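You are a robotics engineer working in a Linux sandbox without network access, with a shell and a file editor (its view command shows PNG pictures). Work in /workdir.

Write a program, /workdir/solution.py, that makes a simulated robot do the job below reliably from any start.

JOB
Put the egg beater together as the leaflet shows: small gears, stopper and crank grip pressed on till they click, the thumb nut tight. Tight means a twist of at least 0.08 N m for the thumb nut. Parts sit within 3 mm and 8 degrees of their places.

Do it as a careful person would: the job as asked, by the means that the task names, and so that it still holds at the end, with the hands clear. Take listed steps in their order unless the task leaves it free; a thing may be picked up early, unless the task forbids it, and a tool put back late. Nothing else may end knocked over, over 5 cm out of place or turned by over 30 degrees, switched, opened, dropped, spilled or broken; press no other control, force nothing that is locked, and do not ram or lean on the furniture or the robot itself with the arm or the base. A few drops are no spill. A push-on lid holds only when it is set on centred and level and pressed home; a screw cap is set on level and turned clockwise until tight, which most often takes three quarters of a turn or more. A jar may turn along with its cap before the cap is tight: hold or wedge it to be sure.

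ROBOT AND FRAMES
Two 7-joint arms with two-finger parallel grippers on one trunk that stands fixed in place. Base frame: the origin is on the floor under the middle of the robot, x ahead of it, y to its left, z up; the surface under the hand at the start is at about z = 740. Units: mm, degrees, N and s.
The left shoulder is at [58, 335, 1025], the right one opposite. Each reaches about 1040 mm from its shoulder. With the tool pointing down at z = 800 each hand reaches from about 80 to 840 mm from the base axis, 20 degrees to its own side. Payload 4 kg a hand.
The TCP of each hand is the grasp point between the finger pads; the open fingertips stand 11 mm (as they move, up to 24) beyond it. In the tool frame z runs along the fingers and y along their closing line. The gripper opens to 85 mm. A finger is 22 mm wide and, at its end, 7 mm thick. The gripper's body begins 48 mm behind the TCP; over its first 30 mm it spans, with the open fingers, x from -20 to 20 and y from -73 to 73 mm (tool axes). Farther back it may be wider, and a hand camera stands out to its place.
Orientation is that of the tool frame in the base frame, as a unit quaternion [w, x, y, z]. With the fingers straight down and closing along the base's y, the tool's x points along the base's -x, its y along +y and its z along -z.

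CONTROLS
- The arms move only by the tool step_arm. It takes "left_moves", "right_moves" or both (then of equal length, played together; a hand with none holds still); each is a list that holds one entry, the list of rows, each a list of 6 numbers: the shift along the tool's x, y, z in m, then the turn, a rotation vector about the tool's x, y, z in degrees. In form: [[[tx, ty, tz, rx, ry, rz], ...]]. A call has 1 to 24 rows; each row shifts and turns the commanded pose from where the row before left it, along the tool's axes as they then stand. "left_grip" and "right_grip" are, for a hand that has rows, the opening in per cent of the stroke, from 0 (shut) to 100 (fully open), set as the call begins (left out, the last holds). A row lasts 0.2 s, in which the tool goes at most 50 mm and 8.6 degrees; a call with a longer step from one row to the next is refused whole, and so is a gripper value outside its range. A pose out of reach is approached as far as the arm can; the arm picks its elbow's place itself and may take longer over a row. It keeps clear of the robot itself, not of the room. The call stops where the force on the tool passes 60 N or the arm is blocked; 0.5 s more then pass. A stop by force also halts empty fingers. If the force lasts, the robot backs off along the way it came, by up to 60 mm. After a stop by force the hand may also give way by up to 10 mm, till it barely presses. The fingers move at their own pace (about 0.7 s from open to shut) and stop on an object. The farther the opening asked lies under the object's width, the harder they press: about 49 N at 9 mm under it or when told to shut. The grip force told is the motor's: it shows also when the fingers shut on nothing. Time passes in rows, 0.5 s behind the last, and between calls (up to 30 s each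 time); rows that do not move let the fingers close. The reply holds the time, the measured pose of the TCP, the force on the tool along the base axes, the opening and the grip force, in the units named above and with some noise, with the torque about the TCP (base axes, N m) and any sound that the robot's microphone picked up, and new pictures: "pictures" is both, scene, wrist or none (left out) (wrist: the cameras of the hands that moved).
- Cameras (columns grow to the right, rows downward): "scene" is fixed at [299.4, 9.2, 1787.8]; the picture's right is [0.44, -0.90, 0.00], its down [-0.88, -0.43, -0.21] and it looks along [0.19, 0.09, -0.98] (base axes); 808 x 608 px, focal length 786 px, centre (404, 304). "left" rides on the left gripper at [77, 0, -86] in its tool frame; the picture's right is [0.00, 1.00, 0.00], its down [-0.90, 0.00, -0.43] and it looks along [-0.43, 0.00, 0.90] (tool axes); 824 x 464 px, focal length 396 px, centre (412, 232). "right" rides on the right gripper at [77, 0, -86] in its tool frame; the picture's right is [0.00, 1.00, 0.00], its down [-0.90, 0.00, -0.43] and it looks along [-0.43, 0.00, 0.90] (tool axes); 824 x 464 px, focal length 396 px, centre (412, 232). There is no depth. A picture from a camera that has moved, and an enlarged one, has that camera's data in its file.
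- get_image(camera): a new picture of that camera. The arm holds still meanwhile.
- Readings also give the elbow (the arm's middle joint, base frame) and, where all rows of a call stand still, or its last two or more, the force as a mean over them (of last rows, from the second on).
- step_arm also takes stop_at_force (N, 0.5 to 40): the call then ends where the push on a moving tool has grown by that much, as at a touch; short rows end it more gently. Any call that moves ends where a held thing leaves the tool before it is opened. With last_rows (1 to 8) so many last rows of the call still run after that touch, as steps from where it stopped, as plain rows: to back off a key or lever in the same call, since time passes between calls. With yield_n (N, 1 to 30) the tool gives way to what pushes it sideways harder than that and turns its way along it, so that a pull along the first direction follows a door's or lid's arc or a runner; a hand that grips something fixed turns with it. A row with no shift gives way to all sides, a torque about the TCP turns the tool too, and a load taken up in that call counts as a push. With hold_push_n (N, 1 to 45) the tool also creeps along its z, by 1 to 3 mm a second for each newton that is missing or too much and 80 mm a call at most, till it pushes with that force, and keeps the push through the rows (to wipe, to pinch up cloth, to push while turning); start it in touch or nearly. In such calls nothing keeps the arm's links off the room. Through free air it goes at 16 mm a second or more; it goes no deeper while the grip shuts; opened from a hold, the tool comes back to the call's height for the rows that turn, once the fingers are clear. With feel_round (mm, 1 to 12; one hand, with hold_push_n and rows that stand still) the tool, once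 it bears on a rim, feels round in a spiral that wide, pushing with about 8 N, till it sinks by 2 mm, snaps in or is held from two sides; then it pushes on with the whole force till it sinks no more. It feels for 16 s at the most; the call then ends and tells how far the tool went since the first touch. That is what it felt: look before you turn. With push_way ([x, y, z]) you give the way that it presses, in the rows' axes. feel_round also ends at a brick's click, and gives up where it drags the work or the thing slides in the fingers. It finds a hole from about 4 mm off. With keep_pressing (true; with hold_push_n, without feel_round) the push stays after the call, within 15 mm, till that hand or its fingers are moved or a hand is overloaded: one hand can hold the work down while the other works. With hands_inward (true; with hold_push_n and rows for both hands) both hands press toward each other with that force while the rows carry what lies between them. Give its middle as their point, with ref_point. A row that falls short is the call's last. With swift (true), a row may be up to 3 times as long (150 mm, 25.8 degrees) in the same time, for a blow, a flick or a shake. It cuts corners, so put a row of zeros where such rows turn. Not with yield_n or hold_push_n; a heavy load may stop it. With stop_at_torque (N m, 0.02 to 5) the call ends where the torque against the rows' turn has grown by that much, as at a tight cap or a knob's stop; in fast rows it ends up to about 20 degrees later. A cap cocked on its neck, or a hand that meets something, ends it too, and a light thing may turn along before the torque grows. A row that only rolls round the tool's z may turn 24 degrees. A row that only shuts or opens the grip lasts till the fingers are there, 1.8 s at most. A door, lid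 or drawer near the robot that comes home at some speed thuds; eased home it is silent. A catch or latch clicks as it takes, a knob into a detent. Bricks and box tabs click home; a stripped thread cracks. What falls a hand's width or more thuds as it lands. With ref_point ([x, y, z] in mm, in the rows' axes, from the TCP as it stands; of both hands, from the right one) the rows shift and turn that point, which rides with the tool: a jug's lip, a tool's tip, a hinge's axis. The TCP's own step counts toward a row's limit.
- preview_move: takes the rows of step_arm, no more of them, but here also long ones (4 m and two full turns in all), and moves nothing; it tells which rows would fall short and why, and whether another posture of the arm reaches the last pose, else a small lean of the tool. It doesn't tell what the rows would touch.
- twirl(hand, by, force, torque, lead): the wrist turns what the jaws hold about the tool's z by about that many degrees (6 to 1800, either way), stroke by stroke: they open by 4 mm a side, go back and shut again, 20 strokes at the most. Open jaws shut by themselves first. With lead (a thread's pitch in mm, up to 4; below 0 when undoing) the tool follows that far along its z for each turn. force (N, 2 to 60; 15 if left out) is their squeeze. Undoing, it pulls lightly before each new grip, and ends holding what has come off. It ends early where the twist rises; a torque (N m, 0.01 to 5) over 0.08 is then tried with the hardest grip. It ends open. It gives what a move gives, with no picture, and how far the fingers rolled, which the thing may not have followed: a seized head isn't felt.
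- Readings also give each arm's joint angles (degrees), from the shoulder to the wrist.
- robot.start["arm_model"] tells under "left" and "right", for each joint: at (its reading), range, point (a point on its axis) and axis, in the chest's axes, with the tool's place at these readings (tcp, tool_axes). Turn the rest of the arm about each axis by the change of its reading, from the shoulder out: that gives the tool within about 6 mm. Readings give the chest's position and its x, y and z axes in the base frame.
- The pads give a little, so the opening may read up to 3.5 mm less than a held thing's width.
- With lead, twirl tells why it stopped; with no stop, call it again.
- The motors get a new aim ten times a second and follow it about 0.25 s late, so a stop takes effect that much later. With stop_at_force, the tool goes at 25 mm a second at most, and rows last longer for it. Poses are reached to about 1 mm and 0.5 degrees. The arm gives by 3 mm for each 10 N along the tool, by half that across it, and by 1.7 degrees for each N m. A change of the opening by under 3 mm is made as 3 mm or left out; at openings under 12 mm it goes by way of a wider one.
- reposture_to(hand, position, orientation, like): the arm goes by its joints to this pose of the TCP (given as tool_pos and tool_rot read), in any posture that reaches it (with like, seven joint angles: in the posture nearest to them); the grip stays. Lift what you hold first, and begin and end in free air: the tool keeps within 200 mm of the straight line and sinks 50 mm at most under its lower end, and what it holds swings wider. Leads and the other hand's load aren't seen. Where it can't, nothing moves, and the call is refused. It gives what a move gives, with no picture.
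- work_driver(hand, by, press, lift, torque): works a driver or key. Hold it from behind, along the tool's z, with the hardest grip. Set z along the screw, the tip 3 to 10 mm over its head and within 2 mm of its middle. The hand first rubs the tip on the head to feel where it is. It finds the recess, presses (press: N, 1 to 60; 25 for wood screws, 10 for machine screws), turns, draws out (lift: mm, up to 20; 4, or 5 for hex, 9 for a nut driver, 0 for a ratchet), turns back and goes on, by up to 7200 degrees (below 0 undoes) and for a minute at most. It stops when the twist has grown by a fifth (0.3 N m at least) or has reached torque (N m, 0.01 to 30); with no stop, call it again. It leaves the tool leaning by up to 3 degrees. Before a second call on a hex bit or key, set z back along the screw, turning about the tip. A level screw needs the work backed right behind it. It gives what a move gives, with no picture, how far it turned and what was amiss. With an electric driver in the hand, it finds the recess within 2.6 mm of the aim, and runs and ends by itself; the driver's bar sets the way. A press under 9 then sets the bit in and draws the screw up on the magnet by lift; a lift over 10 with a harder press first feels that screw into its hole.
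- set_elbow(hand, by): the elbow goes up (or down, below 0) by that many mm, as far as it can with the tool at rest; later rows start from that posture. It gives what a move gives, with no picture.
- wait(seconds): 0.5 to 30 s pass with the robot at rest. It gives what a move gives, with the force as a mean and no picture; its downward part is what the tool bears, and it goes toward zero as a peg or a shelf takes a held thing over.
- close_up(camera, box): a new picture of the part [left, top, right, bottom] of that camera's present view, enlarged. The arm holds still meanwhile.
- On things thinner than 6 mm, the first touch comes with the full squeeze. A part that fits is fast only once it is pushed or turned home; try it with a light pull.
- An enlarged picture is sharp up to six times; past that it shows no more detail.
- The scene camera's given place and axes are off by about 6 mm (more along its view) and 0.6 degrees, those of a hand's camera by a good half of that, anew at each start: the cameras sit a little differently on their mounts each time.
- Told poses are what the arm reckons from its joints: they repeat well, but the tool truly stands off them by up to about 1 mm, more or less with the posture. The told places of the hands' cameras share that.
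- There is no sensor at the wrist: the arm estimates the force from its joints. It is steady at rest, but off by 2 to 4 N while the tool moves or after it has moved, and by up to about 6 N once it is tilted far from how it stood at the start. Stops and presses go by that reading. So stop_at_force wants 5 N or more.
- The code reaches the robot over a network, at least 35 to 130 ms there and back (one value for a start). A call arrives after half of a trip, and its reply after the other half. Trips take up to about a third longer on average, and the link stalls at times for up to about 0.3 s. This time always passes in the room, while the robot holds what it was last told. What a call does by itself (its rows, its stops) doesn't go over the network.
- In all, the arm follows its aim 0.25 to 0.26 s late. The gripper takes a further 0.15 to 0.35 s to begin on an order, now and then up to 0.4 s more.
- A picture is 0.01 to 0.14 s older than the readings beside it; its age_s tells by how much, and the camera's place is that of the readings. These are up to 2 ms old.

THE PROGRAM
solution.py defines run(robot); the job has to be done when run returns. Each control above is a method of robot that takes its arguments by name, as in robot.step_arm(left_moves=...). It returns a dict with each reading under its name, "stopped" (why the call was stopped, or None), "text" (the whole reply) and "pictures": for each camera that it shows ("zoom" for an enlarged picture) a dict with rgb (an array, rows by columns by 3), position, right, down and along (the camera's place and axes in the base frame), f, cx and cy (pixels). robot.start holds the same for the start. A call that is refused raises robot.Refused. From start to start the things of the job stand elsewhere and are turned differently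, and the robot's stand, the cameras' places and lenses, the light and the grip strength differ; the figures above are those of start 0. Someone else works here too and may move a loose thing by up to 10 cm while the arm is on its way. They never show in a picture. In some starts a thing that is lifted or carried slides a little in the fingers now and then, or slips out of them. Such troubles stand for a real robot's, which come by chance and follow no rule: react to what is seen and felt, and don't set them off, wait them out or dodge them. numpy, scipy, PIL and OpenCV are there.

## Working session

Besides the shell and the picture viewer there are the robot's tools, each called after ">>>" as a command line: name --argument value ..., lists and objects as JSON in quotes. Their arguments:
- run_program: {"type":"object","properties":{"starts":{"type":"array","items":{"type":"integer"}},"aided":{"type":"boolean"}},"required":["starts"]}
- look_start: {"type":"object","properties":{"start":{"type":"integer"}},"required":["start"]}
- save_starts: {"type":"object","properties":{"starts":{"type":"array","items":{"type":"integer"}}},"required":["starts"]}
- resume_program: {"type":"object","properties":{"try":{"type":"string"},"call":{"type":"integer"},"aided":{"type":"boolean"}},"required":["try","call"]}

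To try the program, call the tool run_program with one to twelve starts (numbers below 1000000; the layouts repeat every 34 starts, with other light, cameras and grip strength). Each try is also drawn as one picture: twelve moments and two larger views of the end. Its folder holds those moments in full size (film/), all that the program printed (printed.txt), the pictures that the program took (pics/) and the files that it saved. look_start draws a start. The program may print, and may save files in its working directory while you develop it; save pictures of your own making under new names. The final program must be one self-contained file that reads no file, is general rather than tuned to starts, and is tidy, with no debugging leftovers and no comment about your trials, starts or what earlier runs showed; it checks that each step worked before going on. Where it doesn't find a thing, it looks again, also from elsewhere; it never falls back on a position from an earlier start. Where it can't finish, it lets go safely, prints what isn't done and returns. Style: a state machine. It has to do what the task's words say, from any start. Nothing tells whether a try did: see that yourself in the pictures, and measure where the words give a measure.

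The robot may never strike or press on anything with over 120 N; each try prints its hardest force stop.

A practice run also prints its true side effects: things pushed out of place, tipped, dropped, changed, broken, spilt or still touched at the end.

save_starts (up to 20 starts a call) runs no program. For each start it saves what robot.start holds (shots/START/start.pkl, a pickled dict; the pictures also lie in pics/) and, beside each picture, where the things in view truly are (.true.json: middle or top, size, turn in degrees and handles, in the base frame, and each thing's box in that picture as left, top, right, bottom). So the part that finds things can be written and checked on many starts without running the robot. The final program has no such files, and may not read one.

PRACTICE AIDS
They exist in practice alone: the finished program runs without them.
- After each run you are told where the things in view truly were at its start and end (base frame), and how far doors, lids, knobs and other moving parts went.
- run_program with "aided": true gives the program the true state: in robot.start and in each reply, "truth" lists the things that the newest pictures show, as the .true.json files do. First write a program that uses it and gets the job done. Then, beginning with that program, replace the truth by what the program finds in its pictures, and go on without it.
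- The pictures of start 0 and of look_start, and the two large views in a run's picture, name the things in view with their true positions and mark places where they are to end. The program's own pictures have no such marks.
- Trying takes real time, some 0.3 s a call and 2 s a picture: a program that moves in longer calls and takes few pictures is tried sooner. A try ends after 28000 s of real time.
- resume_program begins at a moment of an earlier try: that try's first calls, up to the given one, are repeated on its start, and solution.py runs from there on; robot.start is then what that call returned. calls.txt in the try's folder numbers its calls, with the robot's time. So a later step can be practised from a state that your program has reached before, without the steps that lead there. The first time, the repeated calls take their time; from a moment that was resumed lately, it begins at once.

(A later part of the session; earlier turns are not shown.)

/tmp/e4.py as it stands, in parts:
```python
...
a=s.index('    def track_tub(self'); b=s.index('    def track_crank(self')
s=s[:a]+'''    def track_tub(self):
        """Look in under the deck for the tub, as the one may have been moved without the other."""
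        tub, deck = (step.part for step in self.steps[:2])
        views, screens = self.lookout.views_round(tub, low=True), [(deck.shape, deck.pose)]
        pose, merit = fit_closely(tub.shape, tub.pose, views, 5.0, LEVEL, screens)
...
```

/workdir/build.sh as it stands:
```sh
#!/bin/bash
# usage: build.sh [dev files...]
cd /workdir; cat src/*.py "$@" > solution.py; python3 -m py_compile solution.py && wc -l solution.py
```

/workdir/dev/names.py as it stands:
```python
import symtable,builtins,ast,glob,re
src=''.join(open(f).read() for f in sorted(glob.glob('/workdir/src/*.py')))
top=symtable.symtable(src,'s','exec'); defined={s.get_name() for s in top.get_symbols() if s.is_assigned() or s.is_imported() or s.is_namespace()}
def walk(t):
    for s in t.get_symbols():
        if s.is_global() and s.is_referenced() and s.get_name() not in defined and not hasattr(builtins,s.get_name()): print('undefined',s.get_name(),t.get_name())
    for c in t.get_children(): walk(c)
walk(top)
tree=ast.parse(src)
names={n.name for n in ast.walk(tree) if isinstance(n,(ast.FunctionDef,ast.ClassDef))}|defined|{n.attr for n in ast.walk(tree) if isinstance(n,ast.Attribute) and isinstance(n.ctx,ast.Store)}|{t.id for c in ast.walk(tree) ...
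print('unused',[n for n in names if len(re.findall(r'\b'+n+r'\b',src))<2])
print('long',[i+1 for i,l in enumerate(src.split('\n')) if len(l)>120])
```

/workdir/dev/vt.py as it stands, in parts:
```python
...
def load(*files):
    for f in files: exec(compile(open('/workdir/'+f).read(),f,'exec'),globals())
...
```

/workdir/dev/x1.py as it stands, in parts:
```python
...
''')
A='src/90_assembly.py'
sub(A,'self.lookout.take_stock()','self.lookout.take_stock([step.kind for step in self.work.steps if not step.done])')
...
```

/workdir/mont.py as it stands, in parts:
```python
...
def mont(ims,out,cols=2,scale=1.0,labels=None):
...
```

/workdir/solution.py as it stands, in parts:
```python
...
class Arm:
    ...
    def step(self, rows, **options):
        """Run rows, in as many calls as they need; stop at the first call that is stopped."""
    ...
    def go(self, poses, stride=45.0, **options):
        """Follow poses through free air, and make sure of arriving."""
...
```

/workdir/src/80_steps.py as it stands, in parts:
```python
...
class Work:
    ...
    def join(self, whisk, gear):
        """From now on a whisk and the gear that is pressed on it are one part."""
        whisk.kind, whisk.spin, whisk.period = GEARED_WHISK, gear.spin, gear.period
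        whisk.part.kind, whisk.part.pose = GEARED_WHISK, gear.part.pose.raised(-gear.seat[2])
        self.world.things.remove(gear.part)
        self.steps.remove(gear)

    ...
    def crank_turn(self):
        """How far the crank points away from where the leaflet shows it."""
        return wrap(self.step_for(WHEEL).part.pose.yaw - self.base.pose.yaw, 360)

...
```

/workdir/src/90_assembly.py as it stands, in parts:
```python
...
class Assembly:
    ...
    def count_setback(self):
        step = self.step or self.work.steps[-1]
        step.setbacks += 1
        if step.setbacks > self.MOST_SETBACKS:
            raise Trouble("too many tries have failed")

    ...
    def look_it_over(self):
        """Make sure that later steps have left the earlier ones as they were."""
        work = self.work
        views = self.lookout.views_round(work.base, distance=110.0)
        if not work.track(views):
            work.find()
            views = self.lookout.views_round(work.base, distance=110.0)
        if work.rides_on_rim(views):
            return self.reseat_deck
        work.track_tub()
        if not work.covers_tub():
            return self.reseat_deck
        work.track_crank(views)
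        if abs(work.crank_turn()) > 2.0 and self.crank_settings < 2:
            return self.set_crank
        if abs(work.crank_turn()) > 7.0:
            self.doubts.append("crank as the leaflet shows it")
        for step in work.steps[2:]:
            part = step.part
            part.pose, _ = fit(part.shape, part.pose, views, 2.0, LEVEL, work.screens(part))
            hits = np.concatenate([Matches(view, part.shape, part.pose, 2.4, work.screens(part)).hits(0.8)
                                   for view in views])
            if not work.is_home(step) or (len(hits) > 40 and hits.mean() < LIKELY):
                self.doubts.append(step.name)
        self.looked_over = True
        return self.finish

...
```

View /workdir/v/a.png

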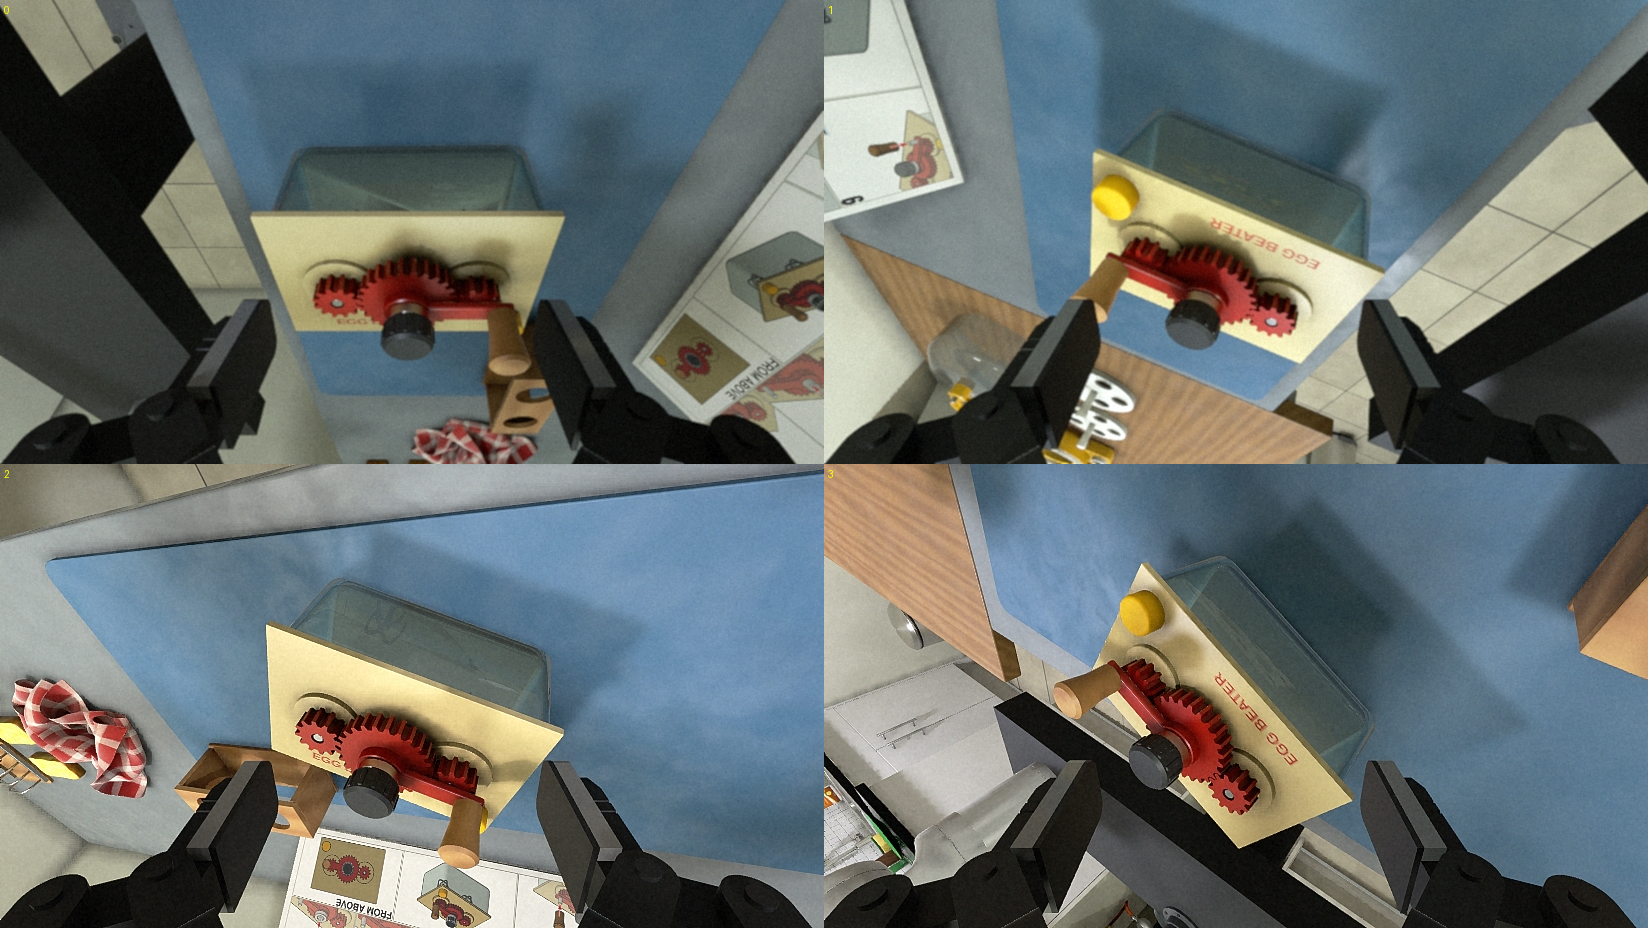

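```bash
cd /workdir; cat > /tmp/head.txt <<'X'
"""Puts the egg beater together in the leaflet's order.

The hands' cameras find each part by fitting a model of its edges to their pictures. A planner picks an arm and a
grasp that suit both how the part lies and where it is to go. The state machine, Assembly, then fetches the part, sets
it down by touch, presses or tightens it, and looks at the result before it goes on to the next step.
"""

X
cat /tmp/head.txt src/10_geometry.py > /tmp/g.py && mv /tmp/g.py src/10_geometry.py; python3 dev/names.py; ./build.sh; grep -n "open(\|pickle\|print(\|truth\|#.*start\b" solution.py; cp solution.py /workdir/v/final_1.py
```

```text
unused ['__matmul__']
long []
2753 solution.py
2743:            print(f"Not done: {'; '.join(left)}. The last trouble: {self.trouble}.")
2745:            print(f"All steps are done, but the work could not be looked over: {self.trouble}.")
2747:            print("The egg beater is put together.")
2749:            print(f"Could not make sure of: {'; '.join(dict.fromkeys(self.doubts))}.")
```

>>> run_program --starts '[206,207,208,210,211,212,213,214,216,217]'

```text
start 206: the program ran to its end; ended at 1368 s after 804 calls; force stops 0; side effects: none; picture: runs/044_start206/film.png
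truly, at the start (base frame, mm): beater tub middle [656.0, 30.0, 788.0], turned 174.0 degrees; gear deck middle [636.0, 276.0, 774.0], turned 33.0 degrees; whisk head middle [594.0, -59.0, 767.0], turned -151.0 degrees; whisk head middle [472.0, -251.0, 767.0], turned -179.0 degrees; crank wheel middle [402.0, 353.0, 764.0], turned -48.0 degrees; steel collar middle [598.0, 414.0, 751.0], turned 67.0 degrees; small gear middle [401.0, -41.0, 754.0], turned -139.0 degrees; small gear middle [696.0, -275.0, 754.0], turned 86.0 degrees; thumb nut middle [500.0, -78.0, 756.0], turned -106.0 degrees; crank grip middle [570.0, -280.0, 758.0], turned -129.0 degrees; filler stopper middle [532.0, 60.0, 757.0], turned -130.0 degrees; whisk stand middle [670.0, -154.0, 782.0], turned -87.0 degrees; egg beater board middle [558.0, 76.0, 744.0], turned -87.0 degrees
truly, at the end (base frame, mm): beater tub middle [660.0, 27.0, 788.0], turned 174.0 degrees; gear deck middle [661.0, 27.0, 848.0], turned 173.0 degrees; whisk head middle [617.0, 32.0, 810.0], turned -140.0 degrees; whisk head middle [705.0, 22.0, 810.0], turned 42.0 degrees; crank wheel middle [643.0, 29.0, 854.0], turned 173.0 degrees; steel collar middle [661.0, 27.0, 860.0], turned -92.0 degrees; small gear middle [617.0, 32.0, 843.0], turned 37.0 degrees; small gear middle [705.0, 22.0, 843.0], turned -170.0 degrees; thumb nut middle [661.0, 27.0, 873.0], turned -59.0 degrees; crank grip middle [604.0, 34.0, 874.0], turned -130.0 degrees; filler stopper middle [597.0, 75.0, 837.0], turned 150.0 degrees; egg bread half middle [430.0, -665.0, 748.0], turned -86.0 degrees; egg bread half middle [518.0, -665.0, 748.0], turned -93.0 degrees; red napkin middle [606.0, -472.0, 756.0], its own corners [[567.0, -500.0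, 741.0], [511.0, -434.0, 741.0], [587.0, -376.0, 750.0], [716.0, -562.0, 741.0]], 27% lying open; egg bread half middle [606.0, -665.0, 748.0], turned -88.0 degrees; egg carrier middle [625.0, 675.0, 770.0], turned -90.0 degrees
The egg beater is put together.

start 207: the program ran to its end; ended at 1338 s after 838 calls; force stops 0; side effects: none; picture: runs/044_start207/film.png
truly, at the start (base frame, mm): beater tub middle [540.0, -92.0, 788.0], turned -90.0 degrees; gear deck middle [615.0, 192.0, 774.0], turned -81.0 degrees; whisk head middle [475.0, -259.0, 767.0], turned 80.0 degrees; whisk head middle [354.0, -224.0, 767.0], turned -174.0 degrees; crank wheel middle [469.0, 234.0, 764.0], turned 16.0 degrees; steel collar middle [372.0, 82.0, 751.0], turned 147.0 degrees; small gear middle [636.0, -53.0, 754.0], turned -49.0 degrees; small gear middle [494.0, -387.0, 754.0], turned 97.0 degrees; thumb nut middle [351.0, -145.0, 756.0], turned 98.0 degrees; crank grip middle [508.0, 36.0, 758.0], turned 74.0 degrees; filler stopper middle [636.0, -118.0, 757.0], turned -156.0 degrees; whisk stand middle [608.0, -328.0, 782.0], turned -90.0 degrees; red napkin middle [556.0, -572.0, 756.0], its own corners [[517.0, -600.0, 741.0], [461.0, -535.0, 741.0], [537.0, -476.0, 750.0], [666.0, -662.0, 741.0]], 27% lying open; egg beater board middle [510.0, -92.0, 744.0], turned -90.0 degrees; egg beater leaflet middle [811.0, -31.0, 873.0], turned -90.0 degrees
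truly, at the end (base frame, mm): beater tub middle [544.0, -89.0, 788.0], turned -91.0 degrees; gear deck middle [544.0, -89.0, 848.0], turned -92.0 degrees; whisk head middle [542.0, -132.0, 810.0], turned -169.0 degrees; whisk head middle [547.0, -44.0, 810.0], turned 74.0 degrees; crank wheel middle [544.0, -106.0, 854.0], turned -91.0 degrees; steel collar middle [544.0, -88.0, 860.0], turned 151.0 degrees; small gear middle [542.0, -132.0, 843.0], turned 72.0 degrees; small gear middle [547.0, -44.0, 843.0], turned 13.0 degrees; thumb nut middle [544.0, -89.0, 873.0], turned -45.0 degrees; crank grip middle [543.0, -146.0, 874.0], turned 150.0 degrees; filler stopper middle [502.0, -156.0, 837.0], turned 35.0 degrees; red napkin middle [556.0, -572.0, 756.0], its own corners [[517.0, -600.0, 741.0], [461.0, -535.0, 741.0], [537.0, -476.0, 750.0], [666.0, -662.0, 741.0]], 27% lying open; egg bread half middle [380.0, -765.0, 748.0], turned -86.0 degrees; egg bread half middle [468.0, -765.0, 748.0], turned -93.0 degrees; whisk stand middle [609.0, -327.0, 782.0], turned -90.0 degrees; egg bread half middle [556.0, -765.0, 748.0], turned -88.0 degrees
The egg beater is put together.

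start 208: the program ran to its end; ended at 1388 s after 881 calls; force stops 0; side effects: none; picture: runs/044_start208/film.png
truly, at the start (base frame, mm): beater tub middle [609.0, -35.0, 788.0], turned -57.0 degrees; gear deck middle [594.0, 334.0, 774.0], turned -86.0 degrees; whisk head middle [475.0, -305.0, 767.0], turned -77.0 degrees; whisk head middle [856.0, -353.0, 776.0], turned 128.0 degrees; crank wheel middle [420.0, 296.0, 764.0], turned 11.0 degrees; steel collar middle [732.0, 45.0, 751.0], turned -95.0 degrees; small gear middle [436.0, -27.0, 754.0], turned 75.0 degrees; small gear middle [454.0, -89.0, 754.0], turned 102.0 degrees; thumb nut middle [478.0, 79.0, 756.0], turned -16.0 degrees; crank grip middle [433.0, -160.0, 758.0], turned 115.0 degrees; filler stopper middle [752.0, -43.0, 752.0], turned 89.0 degrees; whisk stand middle [663.0, -254.0, 782.0], turned -91.0 degrees; egg beater board middle [568.0, -16.0, 744.0], turned -91.0 degrees; red napkin middle [606.0, -522.0, 756.0], its own corners [[567.0, -550.0, 741.0], [511.0, -485.0, 741.0], [587.0, -426.0, 750.0], [716.0, -612.0, 741.0]], 27% lying open
truly, at the end (base frame, mm): beater tub middle [610.0, -34.0, 788.0], turned -58.0 degrees; gear deck middle [610.0, -35.0, 848.0], turned 122.0 degrees; whisk head middle [587.0, 3.0, 810.0], turned 66.0 degrees; whisk head middle [634.0, -72.0, 810.0], turned 175.0 degrees; crank wheel middle [601.0, -20.0, 854.0], turned 121.0 degrees; small gear middle [587.0, 3.0, 843.0], turned -164.0 degrees; small gear middle [634.0, -72.0, 843.0], turned -134.0 degrees; thumb nut middle [610.0, -35.0, 873.0], turned 110.0 degrees; crank grip middle [581.0, 14.0, 874.0], turned -103.0 degrees; filler stopper middle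 [608.0, 45.0, 837.0], turned -108.0 degrees; egg bread half middle [430.0, -715.0, 748.0], turned -86.0 degrees; red napkin middle [606.0, -522.0, 756.0], its own corners [[567.0, -550.0, 741.0], [511.0, -485.0, 741.0], [587.0, -426.0, 750.0], [716.0, -612.0, 741.0]], 27% lying open; egg bread half middle [518.0, -715.0, 748.0], turned -93.0 degrees; egg carrier middle [625.0, 625.0, 770.0], turned -90.0 degrees; egg bread half middle [606.0, -715.0, 748.0], turned -88.0 degrees
The egg beater is put together.

start 210: the program ran to its end; ended at 1348 s after 835 calls; force stops 0; side effects: none; picture: runs/044_start210/film.png
truly, at the start (base frame, mm): beater tub middle [526.0, -33.0, 788.0], turned 87.0 degrees; gear deck middle [580.0, 271.0, 774.0], turned -94.0 degrees; whisk head middle [637.0, -91.0, 767.0], turned -35.0 degrees; whisk head middle [723.0, -300.0, 759.0], turned 61.0 degrees; crank wheel middle [564.0, 116.0, 764.0], turned -160.0 degrees; steel collar middle [658.0, 35.0, 751.0], turned 33.0 degrees; small gear middle [353.0, -47.0, 754.0], turned -72.0 degrees; small gear middle [656.0, -123.0, 754.0], turned 99.0 degrees; thumb nut middle [341.0, 21.0, 754.0], turned 11.0 degrees; crank grip middle [450.0, 155.0, 758.0], turned 89.0 degrees; filler stopper middle [452.0, -173.0, 757.0], turned 60.0 degrees; whisk stand middle [609.0, -287.0, 782.0], turned -92.0 degrees; egg beater board middle [516.0, -50.0, 744.0], turned -92.0 degrees; egg beater leaflet middle [850.0, -84.0, 873.0], turned -88.0 degrees
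truly, at the end (base frame, mm): beater tub middle [533.0, -33.0, 788.0], turned 87.0 degrees; gear deck middle [533.0, -32.0, 848.0], turned -94.0 degrees; whisk head middle [531.0, -77.0, 810.0], turned 132.0 degrees; whisk head middle [536.0, 11.0, 810.0], turned -94.0 degrees; crank wheel middle [533.0, -50.0, 854.0], turned -92.0 degrees; steel collar middle [533.0, -32.0, 860.0], turned -68.0 degrees; small gear middle [536.0, 11.0, 843.0], turned -168.0 degrees; small gear middle [531.0, -77.0, 843.0], turned 12.0 degrees; thumb nut middle [533.0, -32.0, 873.0], turned -88.0 degrees; crank grip middle [531.0, -89.0, 874.0], turned 173.0 degrees; filler stopper middle [489.0, -98.0, 837.0], turned 10.0 degrees; red napkin middle [556.0, -572.0, 756.0], its own corners [[517.0, -600.0, 741.0], [461.0, -535.0, 741.0], [537.0, -476.0, 750.0], [666.0, -662.0, 741.0]], 27% lying open; egg carrier middle [575.0, 575.0, 770.0], turned -90.0 degrees; egg bread half middle [380.0, -765.0, 748.0], turned -86.0 degrees; egg bread half middle [468.0, -765.0, 748.0], turned -93.0 degrees; whisk stand middle [610.0, -287.0, 782.0], turned -92.0 degrees
The egg beater is put together.

start 211: the program ran to its end; ended at 1389 s after 871 calls; force stops 0; side effects: none; picture: runs/044_start211/film.png
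truly, at the start (base frame, mm): beater tub middle [580.0, -1.0, 788.0], turned -92.0 degrees; gear deck middle [673.0, 294.0, 774.0], turned -108.0 degrees; whisk head middle [791.0, 88.0, 759.0], turned -148.0 degrees; whisk head middle [749.0, -130.0, 763.0], turned 76.0 degrees; crank wheel middle [510.0, 307.0, 764.0], turned -157.0 degrees; steel collar middle [388.0, 146.0, 751.0], turned -159.0 degrees; small gear middle [499.0, 67.0, 754.0], turned -89.0 degrees; small gear middle [596.0, -352.0, 754.0], turned -117.0 degrees; thumb nut middle [399.0, -165.0, 756.0], turned -71.0 degrees; crank grip middle [490.0, -128.0, 758.0], turned 158.0 degrees; filler stopper middle [454.0, -305.0, 757.0], turned -2.0 degrees; whisk stand middle [641.0, -239.0, 782.0], turned -92.0 degrees; egg beater board middle [550.0, 0.0, 744.0], turned -92.0 degrees
truly, at the end (base frame, mm): beater tub middle [586.0, 4.0, 788.0], turned -94.0 degrees; gear deck middle [587.0, 4.0, 848.0], turned -94.0 degrees; whisk head middle [589.0, 49.0, 810.0], turned -137.0 degrees; whisk head middle [583.0, -39.0, 810.0], turned 65.0 degrees; crank wheel middle [586.0, -13.0, 854.0], turned -93.0 degrees; steel collar middle [586.0, 5.0, 860.0], turned 97.0 degrees; small gear middle [583.0, -39.0, 843.0], turned -138.0 degrees; small gear middle [589.0, 49.0, 843.0], turned 65.0 degrees; thumb nut middle [587.0, 4.0, 873.0], turned -169.0 degrees; crank grip middle [584.0, -53.0, 874.0], turned -134.0 degrees; filler stopper middle [542.0, -61.0, 837.0], turned 9.0 degrees; red napkin middle [606.0, -572.0, 756.0], its own corners [[567.0, -600.0, 741.0], [511.0, -535.0, 741.0], [587.0, -476.0, 750.0], [716.0, -662.0, 741.0]], 27% lying open; egg carrier middle [625.0, 575.0,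 770.0], turned -90.0 degrees; egg bread half middle [430.0, -765.0, 748.0], turned -86.0 degrees; egg bread half middle [518.0, -765.0, 748.0], turned -93.0 degrees
The egg beater is put together.

start 212: the program ran to its end; ended at 1201 s after 777 calls; force stops 0; side effects: none; picture: runs/044_start212/film.png
truly, at the start (base frame, mm): beater tub middle [606.0, 165.0, 788.0], turned 165.0 degrees; gear deck middle [601.0, 375.0, 774.0], turned 8.0 degrees; whisk head middle [428.0, -55.0, 767.0], turned 43.0 degrees; whisk head middle [465.0, -179.0, 767.0], turned 66.0 degrees; crank wheel middle [392.0, 311.0, 764.0], turned -18.0 degrees; steel collar middle [473.0, 167.0, 751.0], turned -115.0 degrees; small gear middle [353.0, -228.0, 754.0], turned -36.0 degrees; small gear middle [624.0, 35.0, 754.0], turned -126.0 degrees; thumb nut middle [665.0, -16.0, 756.0], turned -85.0 degrees; crank grip middle [575.0, -69.0, 758.0], turned 175.0 degrees; filler stopper middle [541.0, -127.0, 757.0], turned 81.0 degrees; whisk stand middle [609.0, -187.0, 782.0], turned -90.0 degrees; egg beater board middle [509.0, 49.0, 744.0], turned -90.0 degrees; egg carrier middle [575.0, 625.0, 770.0], turned -90.0 degrees
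truly, at the end (base frame, mm): beater tub middle [609.0, 162.0, 788.0], turned 164.0 degrees; gear deck middle [609.0, 162.0, 848.0], turned 163.0 degrees; whisk head middle [567.0, 174.0, 810.0], turned 150.0 degrees; whisk head middle [652.0, 148.0, 810.0], turned -156.0 degrees; crank wheel middle [592.0, 167.0, 854.0], turned 162.0 degrees; steel collar middle [609.0, 162.0, 860.0], turned 91.0 degrees; small gear middle [652.0, 148.0, 843.0], turned 118.0 degrees; small gear middle [567.0, 174.0, 843.0], turned -1.0 degrees; thumb nut middle [609.0, 162.0, 873.0], turned -77.0 degrees; crank grip middle [554.0, 180.0, 874.0], turned 58.0 degrees; filler stopper middle [555.0, 220.0, 837.0], turned 178.0 degrees; red napkin middle [556.0, -522.0, 756.0], its own corners [[517.0, -550.0, 741.0], [461.0, -485.0, 741.0], [537.0, -426.0, 750.0], [666.0, -612.0, 741.0]], 27% lying open; egg bread half middle [380.0, -715.0, 748.0], turned -86.0 degrees; egg bread half middle [468.0, -715.0, 748.0], turned -93.0 degrees; egg carrier middle [575.0, 625.0, 770.0], turned -90.0 degrees; egg bread half middle [556.0, -715.0, 748.0], turned -88.0 degrees
The egg beater is put together.

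start 213: the program ran to its end; ended at 1501 s after 916 calls; force stops 0; side effects: none; picture: runs/044_start213/film.png
truly, at the start (base frame, mm): beater tub middle [525.0, 30.0, 788.0], turned -21.0 degrees; gear deck middle [604.0, 349.0, 774.0], turned -174.0 degrees; whisk head middle [708.0, -51.0, 761.0], turned 115.0 degrees; whisk head middle [506.0, -253.0, 767.0], turned -135.0 degrees; crank wheel middle [376.0, 309.0, 764.0], turned 68.0 degrees; steel collar middle [592.0, 240.0, 751.0], turned 138.0 degrees; small gear middle [400.0, -132.0, 754.0], turned -85.0 degrees; small gear middle [391.0, 83.0, 754.0], turned -49.0 degrees; thumb nut middle [322.0, -112.0, 752.0], turned 93.0 degrees; crank grip middle [544.0, -199.0, 758.0], turned -108.0 degrees; filler stopper middle [377.0, -63.0, 757.0], turned -30.0 degrees; whisk stand middle [608.0, -172.0, 782.0], turned -88.0 degrees; egg beater board middle [501.0, 60.0, 744.0], turned -88.0 degrees; red napkin middle [556.0, -522.0, 756.0], its own corners [[517.0, -550.0, 741.0], [461.0, -485.0, 741.0], [537.0, -426.0, 750.0], [666.0, -612.0, 741.0]], 27% lying open
truly, at the end (base frame, mm): beater tub middle [526.0, 29.0, 788.0], turned -22.0 degrees; gear deck middle [526.0, 28.0, 848.0], turned 158.0 degrees; whisk head middle [486.0, 45.0, 810.0], turned -155.0 degrees; whisk head middle [568.0, 12.0, 810.0], turned 15.0 degrees; crank wheel middle [510.0, 36.0, 854.0], turned 156.0 degrees; steel collar middle [527.0, 28.0, 860.0], turned 66.0 degrees; small gear middle [568.0, 12.0, 843.0], turned 81.0 degrees; small gear middle [486.0, 45.0, 843.0], turned -36.0 degrees; thumb nut middle [526.0, 28.0, 873.0], turned -117.0 degrees; crank grip middle [474.0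, 52.0, 874.0], turned -92.0 degrees; filler stopper middle [478.0, 92.0, 837.0], turned -127.0 degrees; red napkin middle [556.0, -522.0, 756.0], its own corners [[517.0, -550.0, 741.0], [461.0, -485.0, 741.0], [537.0, -426.0, 750.0], [666.0, -612.0, 741.0]], 27% lying open; egg bread half middle [380.0, -715.0, 748.0], turned -86.0 degrees; egg bread half middle [468.0, -715.0, 748.0], turned -93.0 degrees; egg carrier middle [575.0, 625.0, 770.0], turned -90.0 degrees; egg bread half middle [556.0, -715.0, 748.0], turned -88.0 degrees
The egg beater is put together.

start 214: the program ran to its end; ended at 1447 s after 873 calls; force stops 0; side effects: none; picture: runs/044_start214/film.png
truly, at the start (base frame, mm): beater tub middle [425.0, -56.0, 788.0], turned -74.0 degrees; gear deck middle [562.0, 289.0, 774.0], turned -171.0 degrees; whisk head middle [516.0, -235.0, 785.0], turned -143.0 degrees; whisk head middle [564.0, 142.0, 767.0], turned -131.0 degrees; crank wheel middle [472.0, 124.0, 764.0], turned -9.0 degrees; steel collar middle [332.0, 259.0, 751.0], turned 46.0 degrees; small gear middle [625.0, 40.0, 754.0], turned -111.0 degrees; small gear middle [621.0, -192.0, 754.0], turned -13.0 degrees; thumb nut middle [400.0, 285.0, 756.0], turned 55.0 degrees; crank grip middle [275.0, 163.0, 754.0], turned -151.0 degrees; filler stopper middle [291.0, -16.0, 757.0], turned 58.0 degrees; whisk stand middle [554.0, -123.0, 782.0], turned -91.0 degrees; egg beater board middle [459.0, 113.0, 744.0], turned -91.0 degrees; red napkin middle [506.0, -422.0, 756.0], its own corners [[467.0, -450.0, 741.0], [411.0, -385.0, 741.0], [487.0, -326.0, 750.0], [616.0, -512.0, 741.0]], 27% lying open; egg beater leaflet middle [804.0, 167.0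, 873.0], turned -82.0 degrees
truly, at the end (base frame, mm): beater tub middle [428.0, -56.0, 788.0], turned -76.0 degrees; gear deck middle [427.0, -57.0, 848.0], turned 103.0 degrees; whisk head middle [438.0, -99.0, 810.0], turned -106.0 degrees; whisk head middle [416.0, -14.0, 810.0], turned -34.0 degrees; crank wheel middle [423.0, -39.0, 854.0], turned 103.0 degrees; small gear middle [416.0, -14.0, 843.0], turned -1.0 degrees; small gear middle [438.0, -99.0, 843.0], turned -58.0 degrees; thumb nut middle [427.0, -57.0, 873.0], turned 153.0 degrees; crank grip middle [413.0, 0.0, 874.0], turned 114.0 degrees; filler stopper middle [450.0, 20.0, 837.0], turned -139.0 degrees; egg bread half middle [418.0, -615.0, 748.0], turned -93.0 degrees; egg bread half middle [330.0, -615.0, 748.0], turned -86.0 degrees; red napkin middle [506.0, -422.0, 756.0], its own corners [[467.0, -450.0, 741.0], [411.0, -385.0, 741.0], [487.0, -326.0, 750.0], [616.0, -512.0, 741.0]], 27% lying open; egg bread half middle [506.0, -615.0, 748.0], turned -88.0 degrees; egg bread half middle [594.0, -615.0, 748.0], turned -92.0 degrees
The egg beater is put together.

start 216: the program ran to its end; ended at 1360 s after 827 calls; force stops 0; side effects: none; picture: runs/044_start216/film.png
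truly, at the start (base frame, mm): beater tub middle [578.0, -44.0, 788.0], turned -90.0 degrees; gear deck middle [656.0, 147.0, 774.0], turned -4.0 degrees; whisk head middle [749.0, -48.0, 759.0], turned -47.0 degrees; whisk head middle [435.0, -150.0, 767.0], turned 96.0 degrees; crank wheel middle [507.0, 285.0, 764.0], turned 5.0 degrees; steel collar middle [401.0, 208.0, 751.0], turned 156.0 degrees; small gear middle [498.0, -302.0, 754.0], turned -133.0 degrees; small gear middle [496.0, -246.0, 754.0], turned -13.0 degrees; thumb nut middle [367.0, 101.0, 753.0], turned 118.0 degrees; crank grip middle [487.0, -32.0, 758.0], turned 108.0 degrees; filler stopper middle [691.0, -117.0, 757.0], turned 152.0 degrees; whisk stand middle [649.0, -279.0, 782.0], turned -90.0 degrees; egg beater board middle [548.0, -44.0, 744.0], turned -90.0 degrees; red napkin middle [606.0, -522.0, 756.0], its own corners [[567.0, -550.0, 741.0], [511.0, -484.0, 741.0], [587.0, -426.0, 750.0], [716.0, -612.0, 741.0]], 27% lying open; egg beater leaflet middle [873.0, 113.0, 873.0], turned -87.0 degrees
truly, at the end (base frame, mm): beater tub middle [584.0, -40.0, 788.0], turned -95.0 degrees; gear deck middle [584.0, -39.0, 848.0], turned -96.0 degrees; whisk head middle [589.0, 4.0, 810.0], turned -178.0 degrees; whisk head middle [580.0, -84.0, 810.0], turned 144.0 degrees; crank wheel middle [583.0, -57.0, 854.0], turned -96.0 degrees; steel collar middle [585.0, -39.0, 860.0], turned 38.0 degrees; small gear middle [589.0, 4.0, 843.0], turned 130.0 degrees; small gear middle [580.0, -84.0, 843.0], turned -112.0 degrees; thumb nut middle [584.0, -39.0, 873.0], turned 29.0 degrees; crank grip middle [579.0, -96.0, 874.0], turned -70.0 degrees; filler stopper middle [538.0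, -104.0, 837.0], turned -38.0 degrees; egg bread half middle [430.0, -715.0, 748.0], turned -86.0 degrees; red napkin middle [606.0, -522.0, 756.0], its own corners [[567.0, -550.0, 741.0], [511.0, -484.0, 741.0], [587.0, -426.0, 750.0], [716.0, -612.0, 741.0]], 27% lying open; egg bread half middle [518.0, -715.0, 748.0], turned -93.0 degrees; egg carrier middle [625.0, 625.0, 770.0], turned -90.0 degrees; egg bread half middle [606.0, -715.0, 748.0], turned -88.0 degrees
The egg beater is put together.

start 217: the program ran to its end; ended at 1448 s after 882 calls; force stops 0; side effects: none; picture: runs/044_start217/film.png
truly, at the start (base frame, mm): beater tub middle [544.0, 117.0, 788.0], turned 89.0 degrees; gear deck middle [640.0, 325.0, 774.0], turned -54.0 degrees; whisk head middle [750.0, -144.0, 765.0], turned -99.0 degrees; whisk head middle [735.0, -325.0, 759.0], turned -38.0 degrees; crank wheel middle [427.0, 242.0, 764.0], turned -70.0 degrees; steel collar middle [445.0, 101.0, 751.0], turned 25.0 degrees; small gear middle [385.0, 106.0, 753.0], turned 173.0 degrees; small gear middle [692.0, 132.0, 754.0], turned -55.0 degrees; thumb nut middle [720.0, 78.0, 756.0], turned -125.0 degrees; crank grip middle [494.0, -139.0, 758.0], turned -46.0 degrees; filler stopper middle [455.0, -215.0, 757.0], turned 146.0 degrees; whisk stand middle [657.0, -170.0, 782.0], turned -90.0 degrees; egg beater board middle [559.0, 66.0, 744.0], turned -90.0 degrees; red napkin middle [606.0, -472.0, 756.0], its own corners [[567.0, -500.0, 741.0], [511.0, -435.0, 741.0], [587.0, -376.0, 750.0], [716.0, -562.0, 741.0]], 27% lying open; egg beater leaflet middle [884.0, -18.0, 873.0], turned -82.0 degrees
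truly, at the end (base frame, mm): beater tub middle [548.0, 114.0, 788.0], turned 88.0 degrees; gear deck middle [548.0, 113.0, 848.0], turned 88.0 degrees; whisk head middle [549.0, 157.0, 810.0], turned -76.0 degrees; whisk head middle [545.0, 70.0, 810.0], turned 44.0 degrees; crank wheel middle [548.0, 131.0, 854.0], turned 87.0 degrees; steel collar middle [548.0, 113.0, 860.0], turned 173.0 degrees; small gear middle [545.0, 70.0, 843.0], turned 42.0 degrees; small gear middle [549.0, 157.0, 843.0], turned -110.0 degrees; thumb nut middle [548.0, 113.0, 873.0], turned 154.0 degrees; crank grip middle [550.0, 171.0, 874.0], turned -147.0 degrees; filler stopper middle [590.0, 181.0, 837.0], turned -174.0 degrees; egg bread half middle [430.0, -665.0, 748.0], turned -86.0 degrees; egg bread half middle [518.0, -665.0, 748.0], turned -93.0 degrees; red napkin middle [606.0, -472.0, 756.0], its own corners [[567.0, -500.0, 741.0], [511.0, -435.0, 741.0], [587.0, -376.0, 750.0], [716.0, -562.0, 741.0]], 27% lying open; egg bread half middle [606.0, -665.0, 748.0], turned -88.0 degrees; egg carrier middle [625.0, 675.0, 770.0], turned -90.0 degrees
The egg beater is put together.
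```

```bash
cd /workdir; ls runs/044_start208 runs/044_start208/film; ls runs/044_start208/pics | wc -l; ls runs/044_start208/pics | tail -8; sed -n '400,404p' runs/044_start208/calls.txt | cut -c1-400; grep -c -i "snap\|thud\|heard" runs/044_*/calls.txt
```

```text
runs/044_start208:
calls.txt
film
film.png
pics
printed.txt
solution.py

runs/044_start208/film:
00_0s.png
01_37s.png
02_92s.png
03_158s.png
04_228s.png
05_323s.png
06_499s.png
07_686s.png
08_849s.png
09_993s.png
10_1223s.png
11_1388s.png
296
929_right.json
929_right.png
932_right.json
932_right.png
935_right.json
935_right.png
938_right.json
938_right.png
400 623.8 s step_arm
401 624.5 s step_arm
402 625.3 s step_arm
403 626.0 s step_arm
404 628.8 s step_arm
runs/044_start206/calls.txt:0
runs/044_start207/calls.txt:0
runs/044_start208/calls.txt:0
runs/044_start210/calls.txt:0
runs/044_start211/calls.txt:0
runs/044_start212/calls.txt:0
runs/044_start213/calls.txt:0
runs/044_start214/calls.txt:0
runs/044_start216/calls.txt:0
runs/044_start217/calls.txt:0
```

View /workdir/runs/044_start208/film.png

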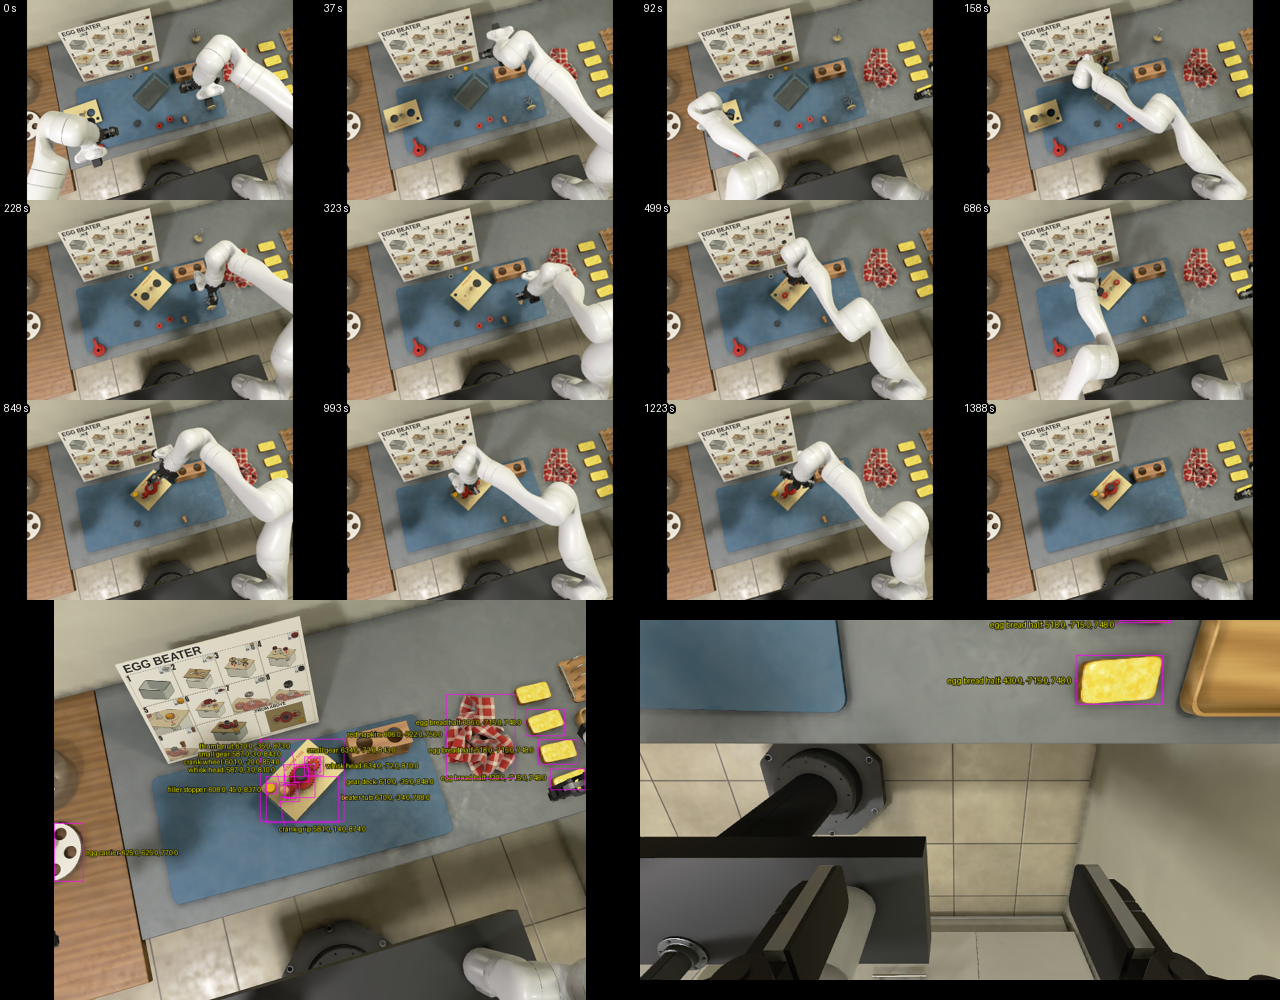

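```bash
cd /workdir; cat > /tmp/ends.py <<'X'
import sys,glob,json,numpy as np,cv2
sys.path.insert(0,'/workdir'); from mont import mont
run=int(sys.argv[1]); ends=eval(sys.argv[2]); ims=[]; labels=[]
for s,(x,y) in ends.items():
    d=f'/workdir/runs/{run:03d}_start{s}'
    f=sorted(glob.glob(d+'/pics/*.png'),key=lambda p:int(p.split('/')[-1].split('_')[0]))[-1]
    c=json.load(open(f[:-3]+'json')); im=cv2.imread(f)[...,::-1]
    R=np.array([c['right'],c['down'],c['along']]); P=np.array(c['position'])
    def pr(p): q=R@(np.array(p)-P); return np.array([c['cx'],c['cy']])+c['f']*q[:2]/q[2]
    m=pr((x,y,850)); up=pr((x,y,870))-m; a=np.degrees(np.arctan2(up[0],-up[1]))
    M=cv2.getRotationMatrix2D(tuple(map(float,m)),a,1.5); M[:,2]+=np.array([200,130])-m
    ims.append(cv2.warpAffine(np.ascontiguousarray(im),M,(400,290),flags=cv2.INTER_CUBIC)); labels.append(s)
mont(ims,'/workdir/v/a.png',4,1.0,labels)
X
python3 /tmp/ends.py 44 "{206:(661,27),207:(544,-89),208:(610,-35),210:(533,-32),211:(587,4),212:(609,162),213:(526,28),214:(427,-57),216:(584,-39),217:(548,113)}"
```

```text
(no output)
```

View /workdir/v/a.png

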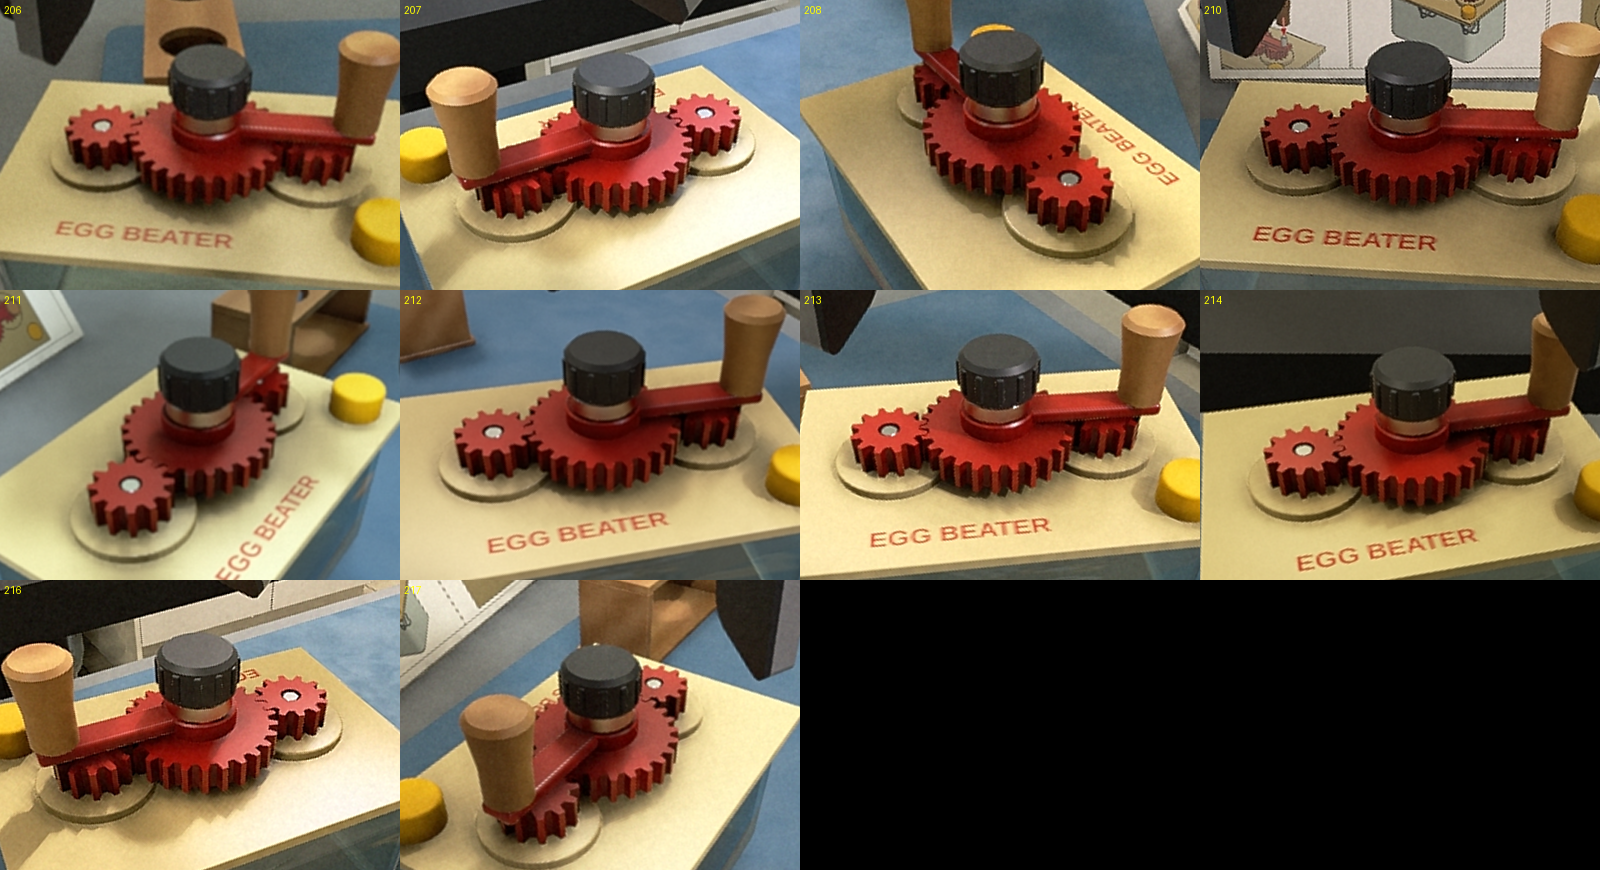

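```bash
cd /workdir; cat > /tmp/sweeps.py <<'X'
import sys,glob,json,numpy as np
for d in sorted(glob.glob(f'/workdir/runs/{int(sys.argv[1]):03d}_start*')):
    fs=sorted(glob.glob(d+'/pics/*.json'),key=lambda p:int(p.split('/')[-1].split('_')[0]))
    hi=[f.split('/')[-1].split('_')[0] for f in fs if 'scene' not in f and (c:=json.load(open(f)))['position'][2]>1150 and int(f.split('/')[-1].split('_')[0])>3]
    print(d[-3:],len(fs),' '.join(hi))
X
python3 /tmp/sweeps.py 44; python3 - <<'X'
import numpy as np
# tub, deck, whisks, wheel, gears, nut, grip, stopper (true middles at the end)
R={206:((660,27,174),(661,27,173),[(617,32),(705,22)],173,(661,27),(604,34),(597,75)),
207:((544,-89,-91),(544,-89,-92),[(542,-132),(547,-44)],-91,(544,-89),(543,-146),(502,-156)),
208:((610,-34,-58),(610,-35,122),[(587,3),(634,-72)],121,(610,-35),(581,14),(608,45)),
210:((533,-33,87),(533,-32,-94),[(531,-77),(536,11)],-92,(533,-32),(531,-89),(489,-98)),
211:((586,4,-94),(587,4,-94),[(589,49),(583,-39)],-93,(587,4),(584,-53),(542,-61)),
212:((609,162,164),(609,162,163),[(567,174),(652,148)],162,(609,162),(554,180),(555,220)),
213:((526,29,-22),(526,28,158),[(486,45),(568,12)],156,(526,28),(474,52),(478,92)),
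214:((428,-56,-76),(427,-57,103),[(438,-99),(416,-14)],103,(427,-57),(413,0),(450,20)),
216:((584,-40,-95),(584,-39,-96),[(589,4),(580,-84)],-96,(584,-39),(579,-96),(538,-104)),
217:((548,114,88),(548,113,88),[(549,157),(545,70)],87,(548,113),(550,171),(590,181))}
for s,(t,d,w,wy,n,g,st) in R.items():
    a=np.radians(d[2]); M=np.array([[np.cos(a),np.sin(a)],[-np.sin(a),np.cos(a)]]); L=lambda p:M@(np.array(p[:2])-d[:2])
    e=[np.linalg.norm(L(t)),*[np.linalg.norm(np.abs(L(p))-(44,0)) for p in w],np.linalg.norm(L(n)),np.linalg.norm(L(g)-(58,0)),np.linalg.norm(L(st)-(69,-40))]
    print(s,np.round(e,1),(d[2]-t[2]+90)%180-90,wy-d[2])
X
```

```text
206 140 008 011 015 018 022 028 031 035 148 151 154 160 163 166
207 149 009 012 016 019 023 029 032 036 141 145 148 154 157 160 564 569 572 575 580 583 587
208 148 009 012 016 019 023 029 032 035
210 141 009 012 016 019 022 030 034 037
211 147 011 014 018 021 024 031 034 037 558 570 573 576 581 584 587
212 131 009 012 016 019 022 029 032 035
213 145 010 013 017 020 024 031 035 038
214 134 009 012 016 020 023 031 034 038
216 139 009 012 016 019 023 029 032 036
217 153 009 012 016 019 023 029 032 036
206 [1.  0.5 0.5 0.  0.6 0.4] -1 0
207 [0.  1.1 1.8 0.  1.4 0.7] -1 1
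208 [1.  0.8 0.8 0.  1.7 0.7] 0 -1
210 [1.  1.5 0.9 0.  2.2 0.7] -1 2
211 [1.  1.5 1.3 0.  1.4 1.1] 0 1
212 [0.  0.9 1.5 0.  1.1 0.5] -1 -1
213 [1.  0.9 1.3 0.  2.9 1.5] 0 -2
214 [1.4 1.4 1.1 0.  1.1 0.9] -1 0
216 [1.  0.9 1.4 0.  1.3 1.1] -1 0
217 [1.  0.5 1.8 0.  0.  0.6] 0 -1
```

```bash
cd /workdir; for d in runs/043_*; do echo -n "${d##*start}: "; sed -n '/== look_it_over/,$p' $d/log.txt | grep "track_crank\|== set_crank" | awk '{printf "%s ", ($1=="==")?"set":$2}'; echo; done; cat > /tmp/e6.py <<'X'
import sys,re; sys.path.insert(0,'dev'); from sub import sub
sub('src/90_assembly.py','abs(work.crank_turn()) > 2.0 and self.crank_settings < 2','abs(work.crank_turn()) > 1.2 and self.crank_settings < 3')
sub('src/90_assembly.py','''        step = self.step or self.work.steps[-1]
        step.setbacks += 1
        if step.setbacks > self.MOST_SETBACKS + 2:''','''        step = self.step or self.work.steps[-1]
        print(f"Setback at '{step.name}': {self.trouble}.")
        step.setbacks += 1
        if step.setbacks > self.MOST_SETBACKS + 2:''')
X
python3 /tmp/e6.py; ./build.sh dev/log.py
```

```text
102: 2.7 set 0.7 
107: -0.4 
113: 1.2 
118: 0.5 
119: 2.6 set 0.9 
127: -1.1 
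128: 4.4 set 1.1 
130: 0.3 
132: -0.4 
133: 0.3 
2871 solution.py
```

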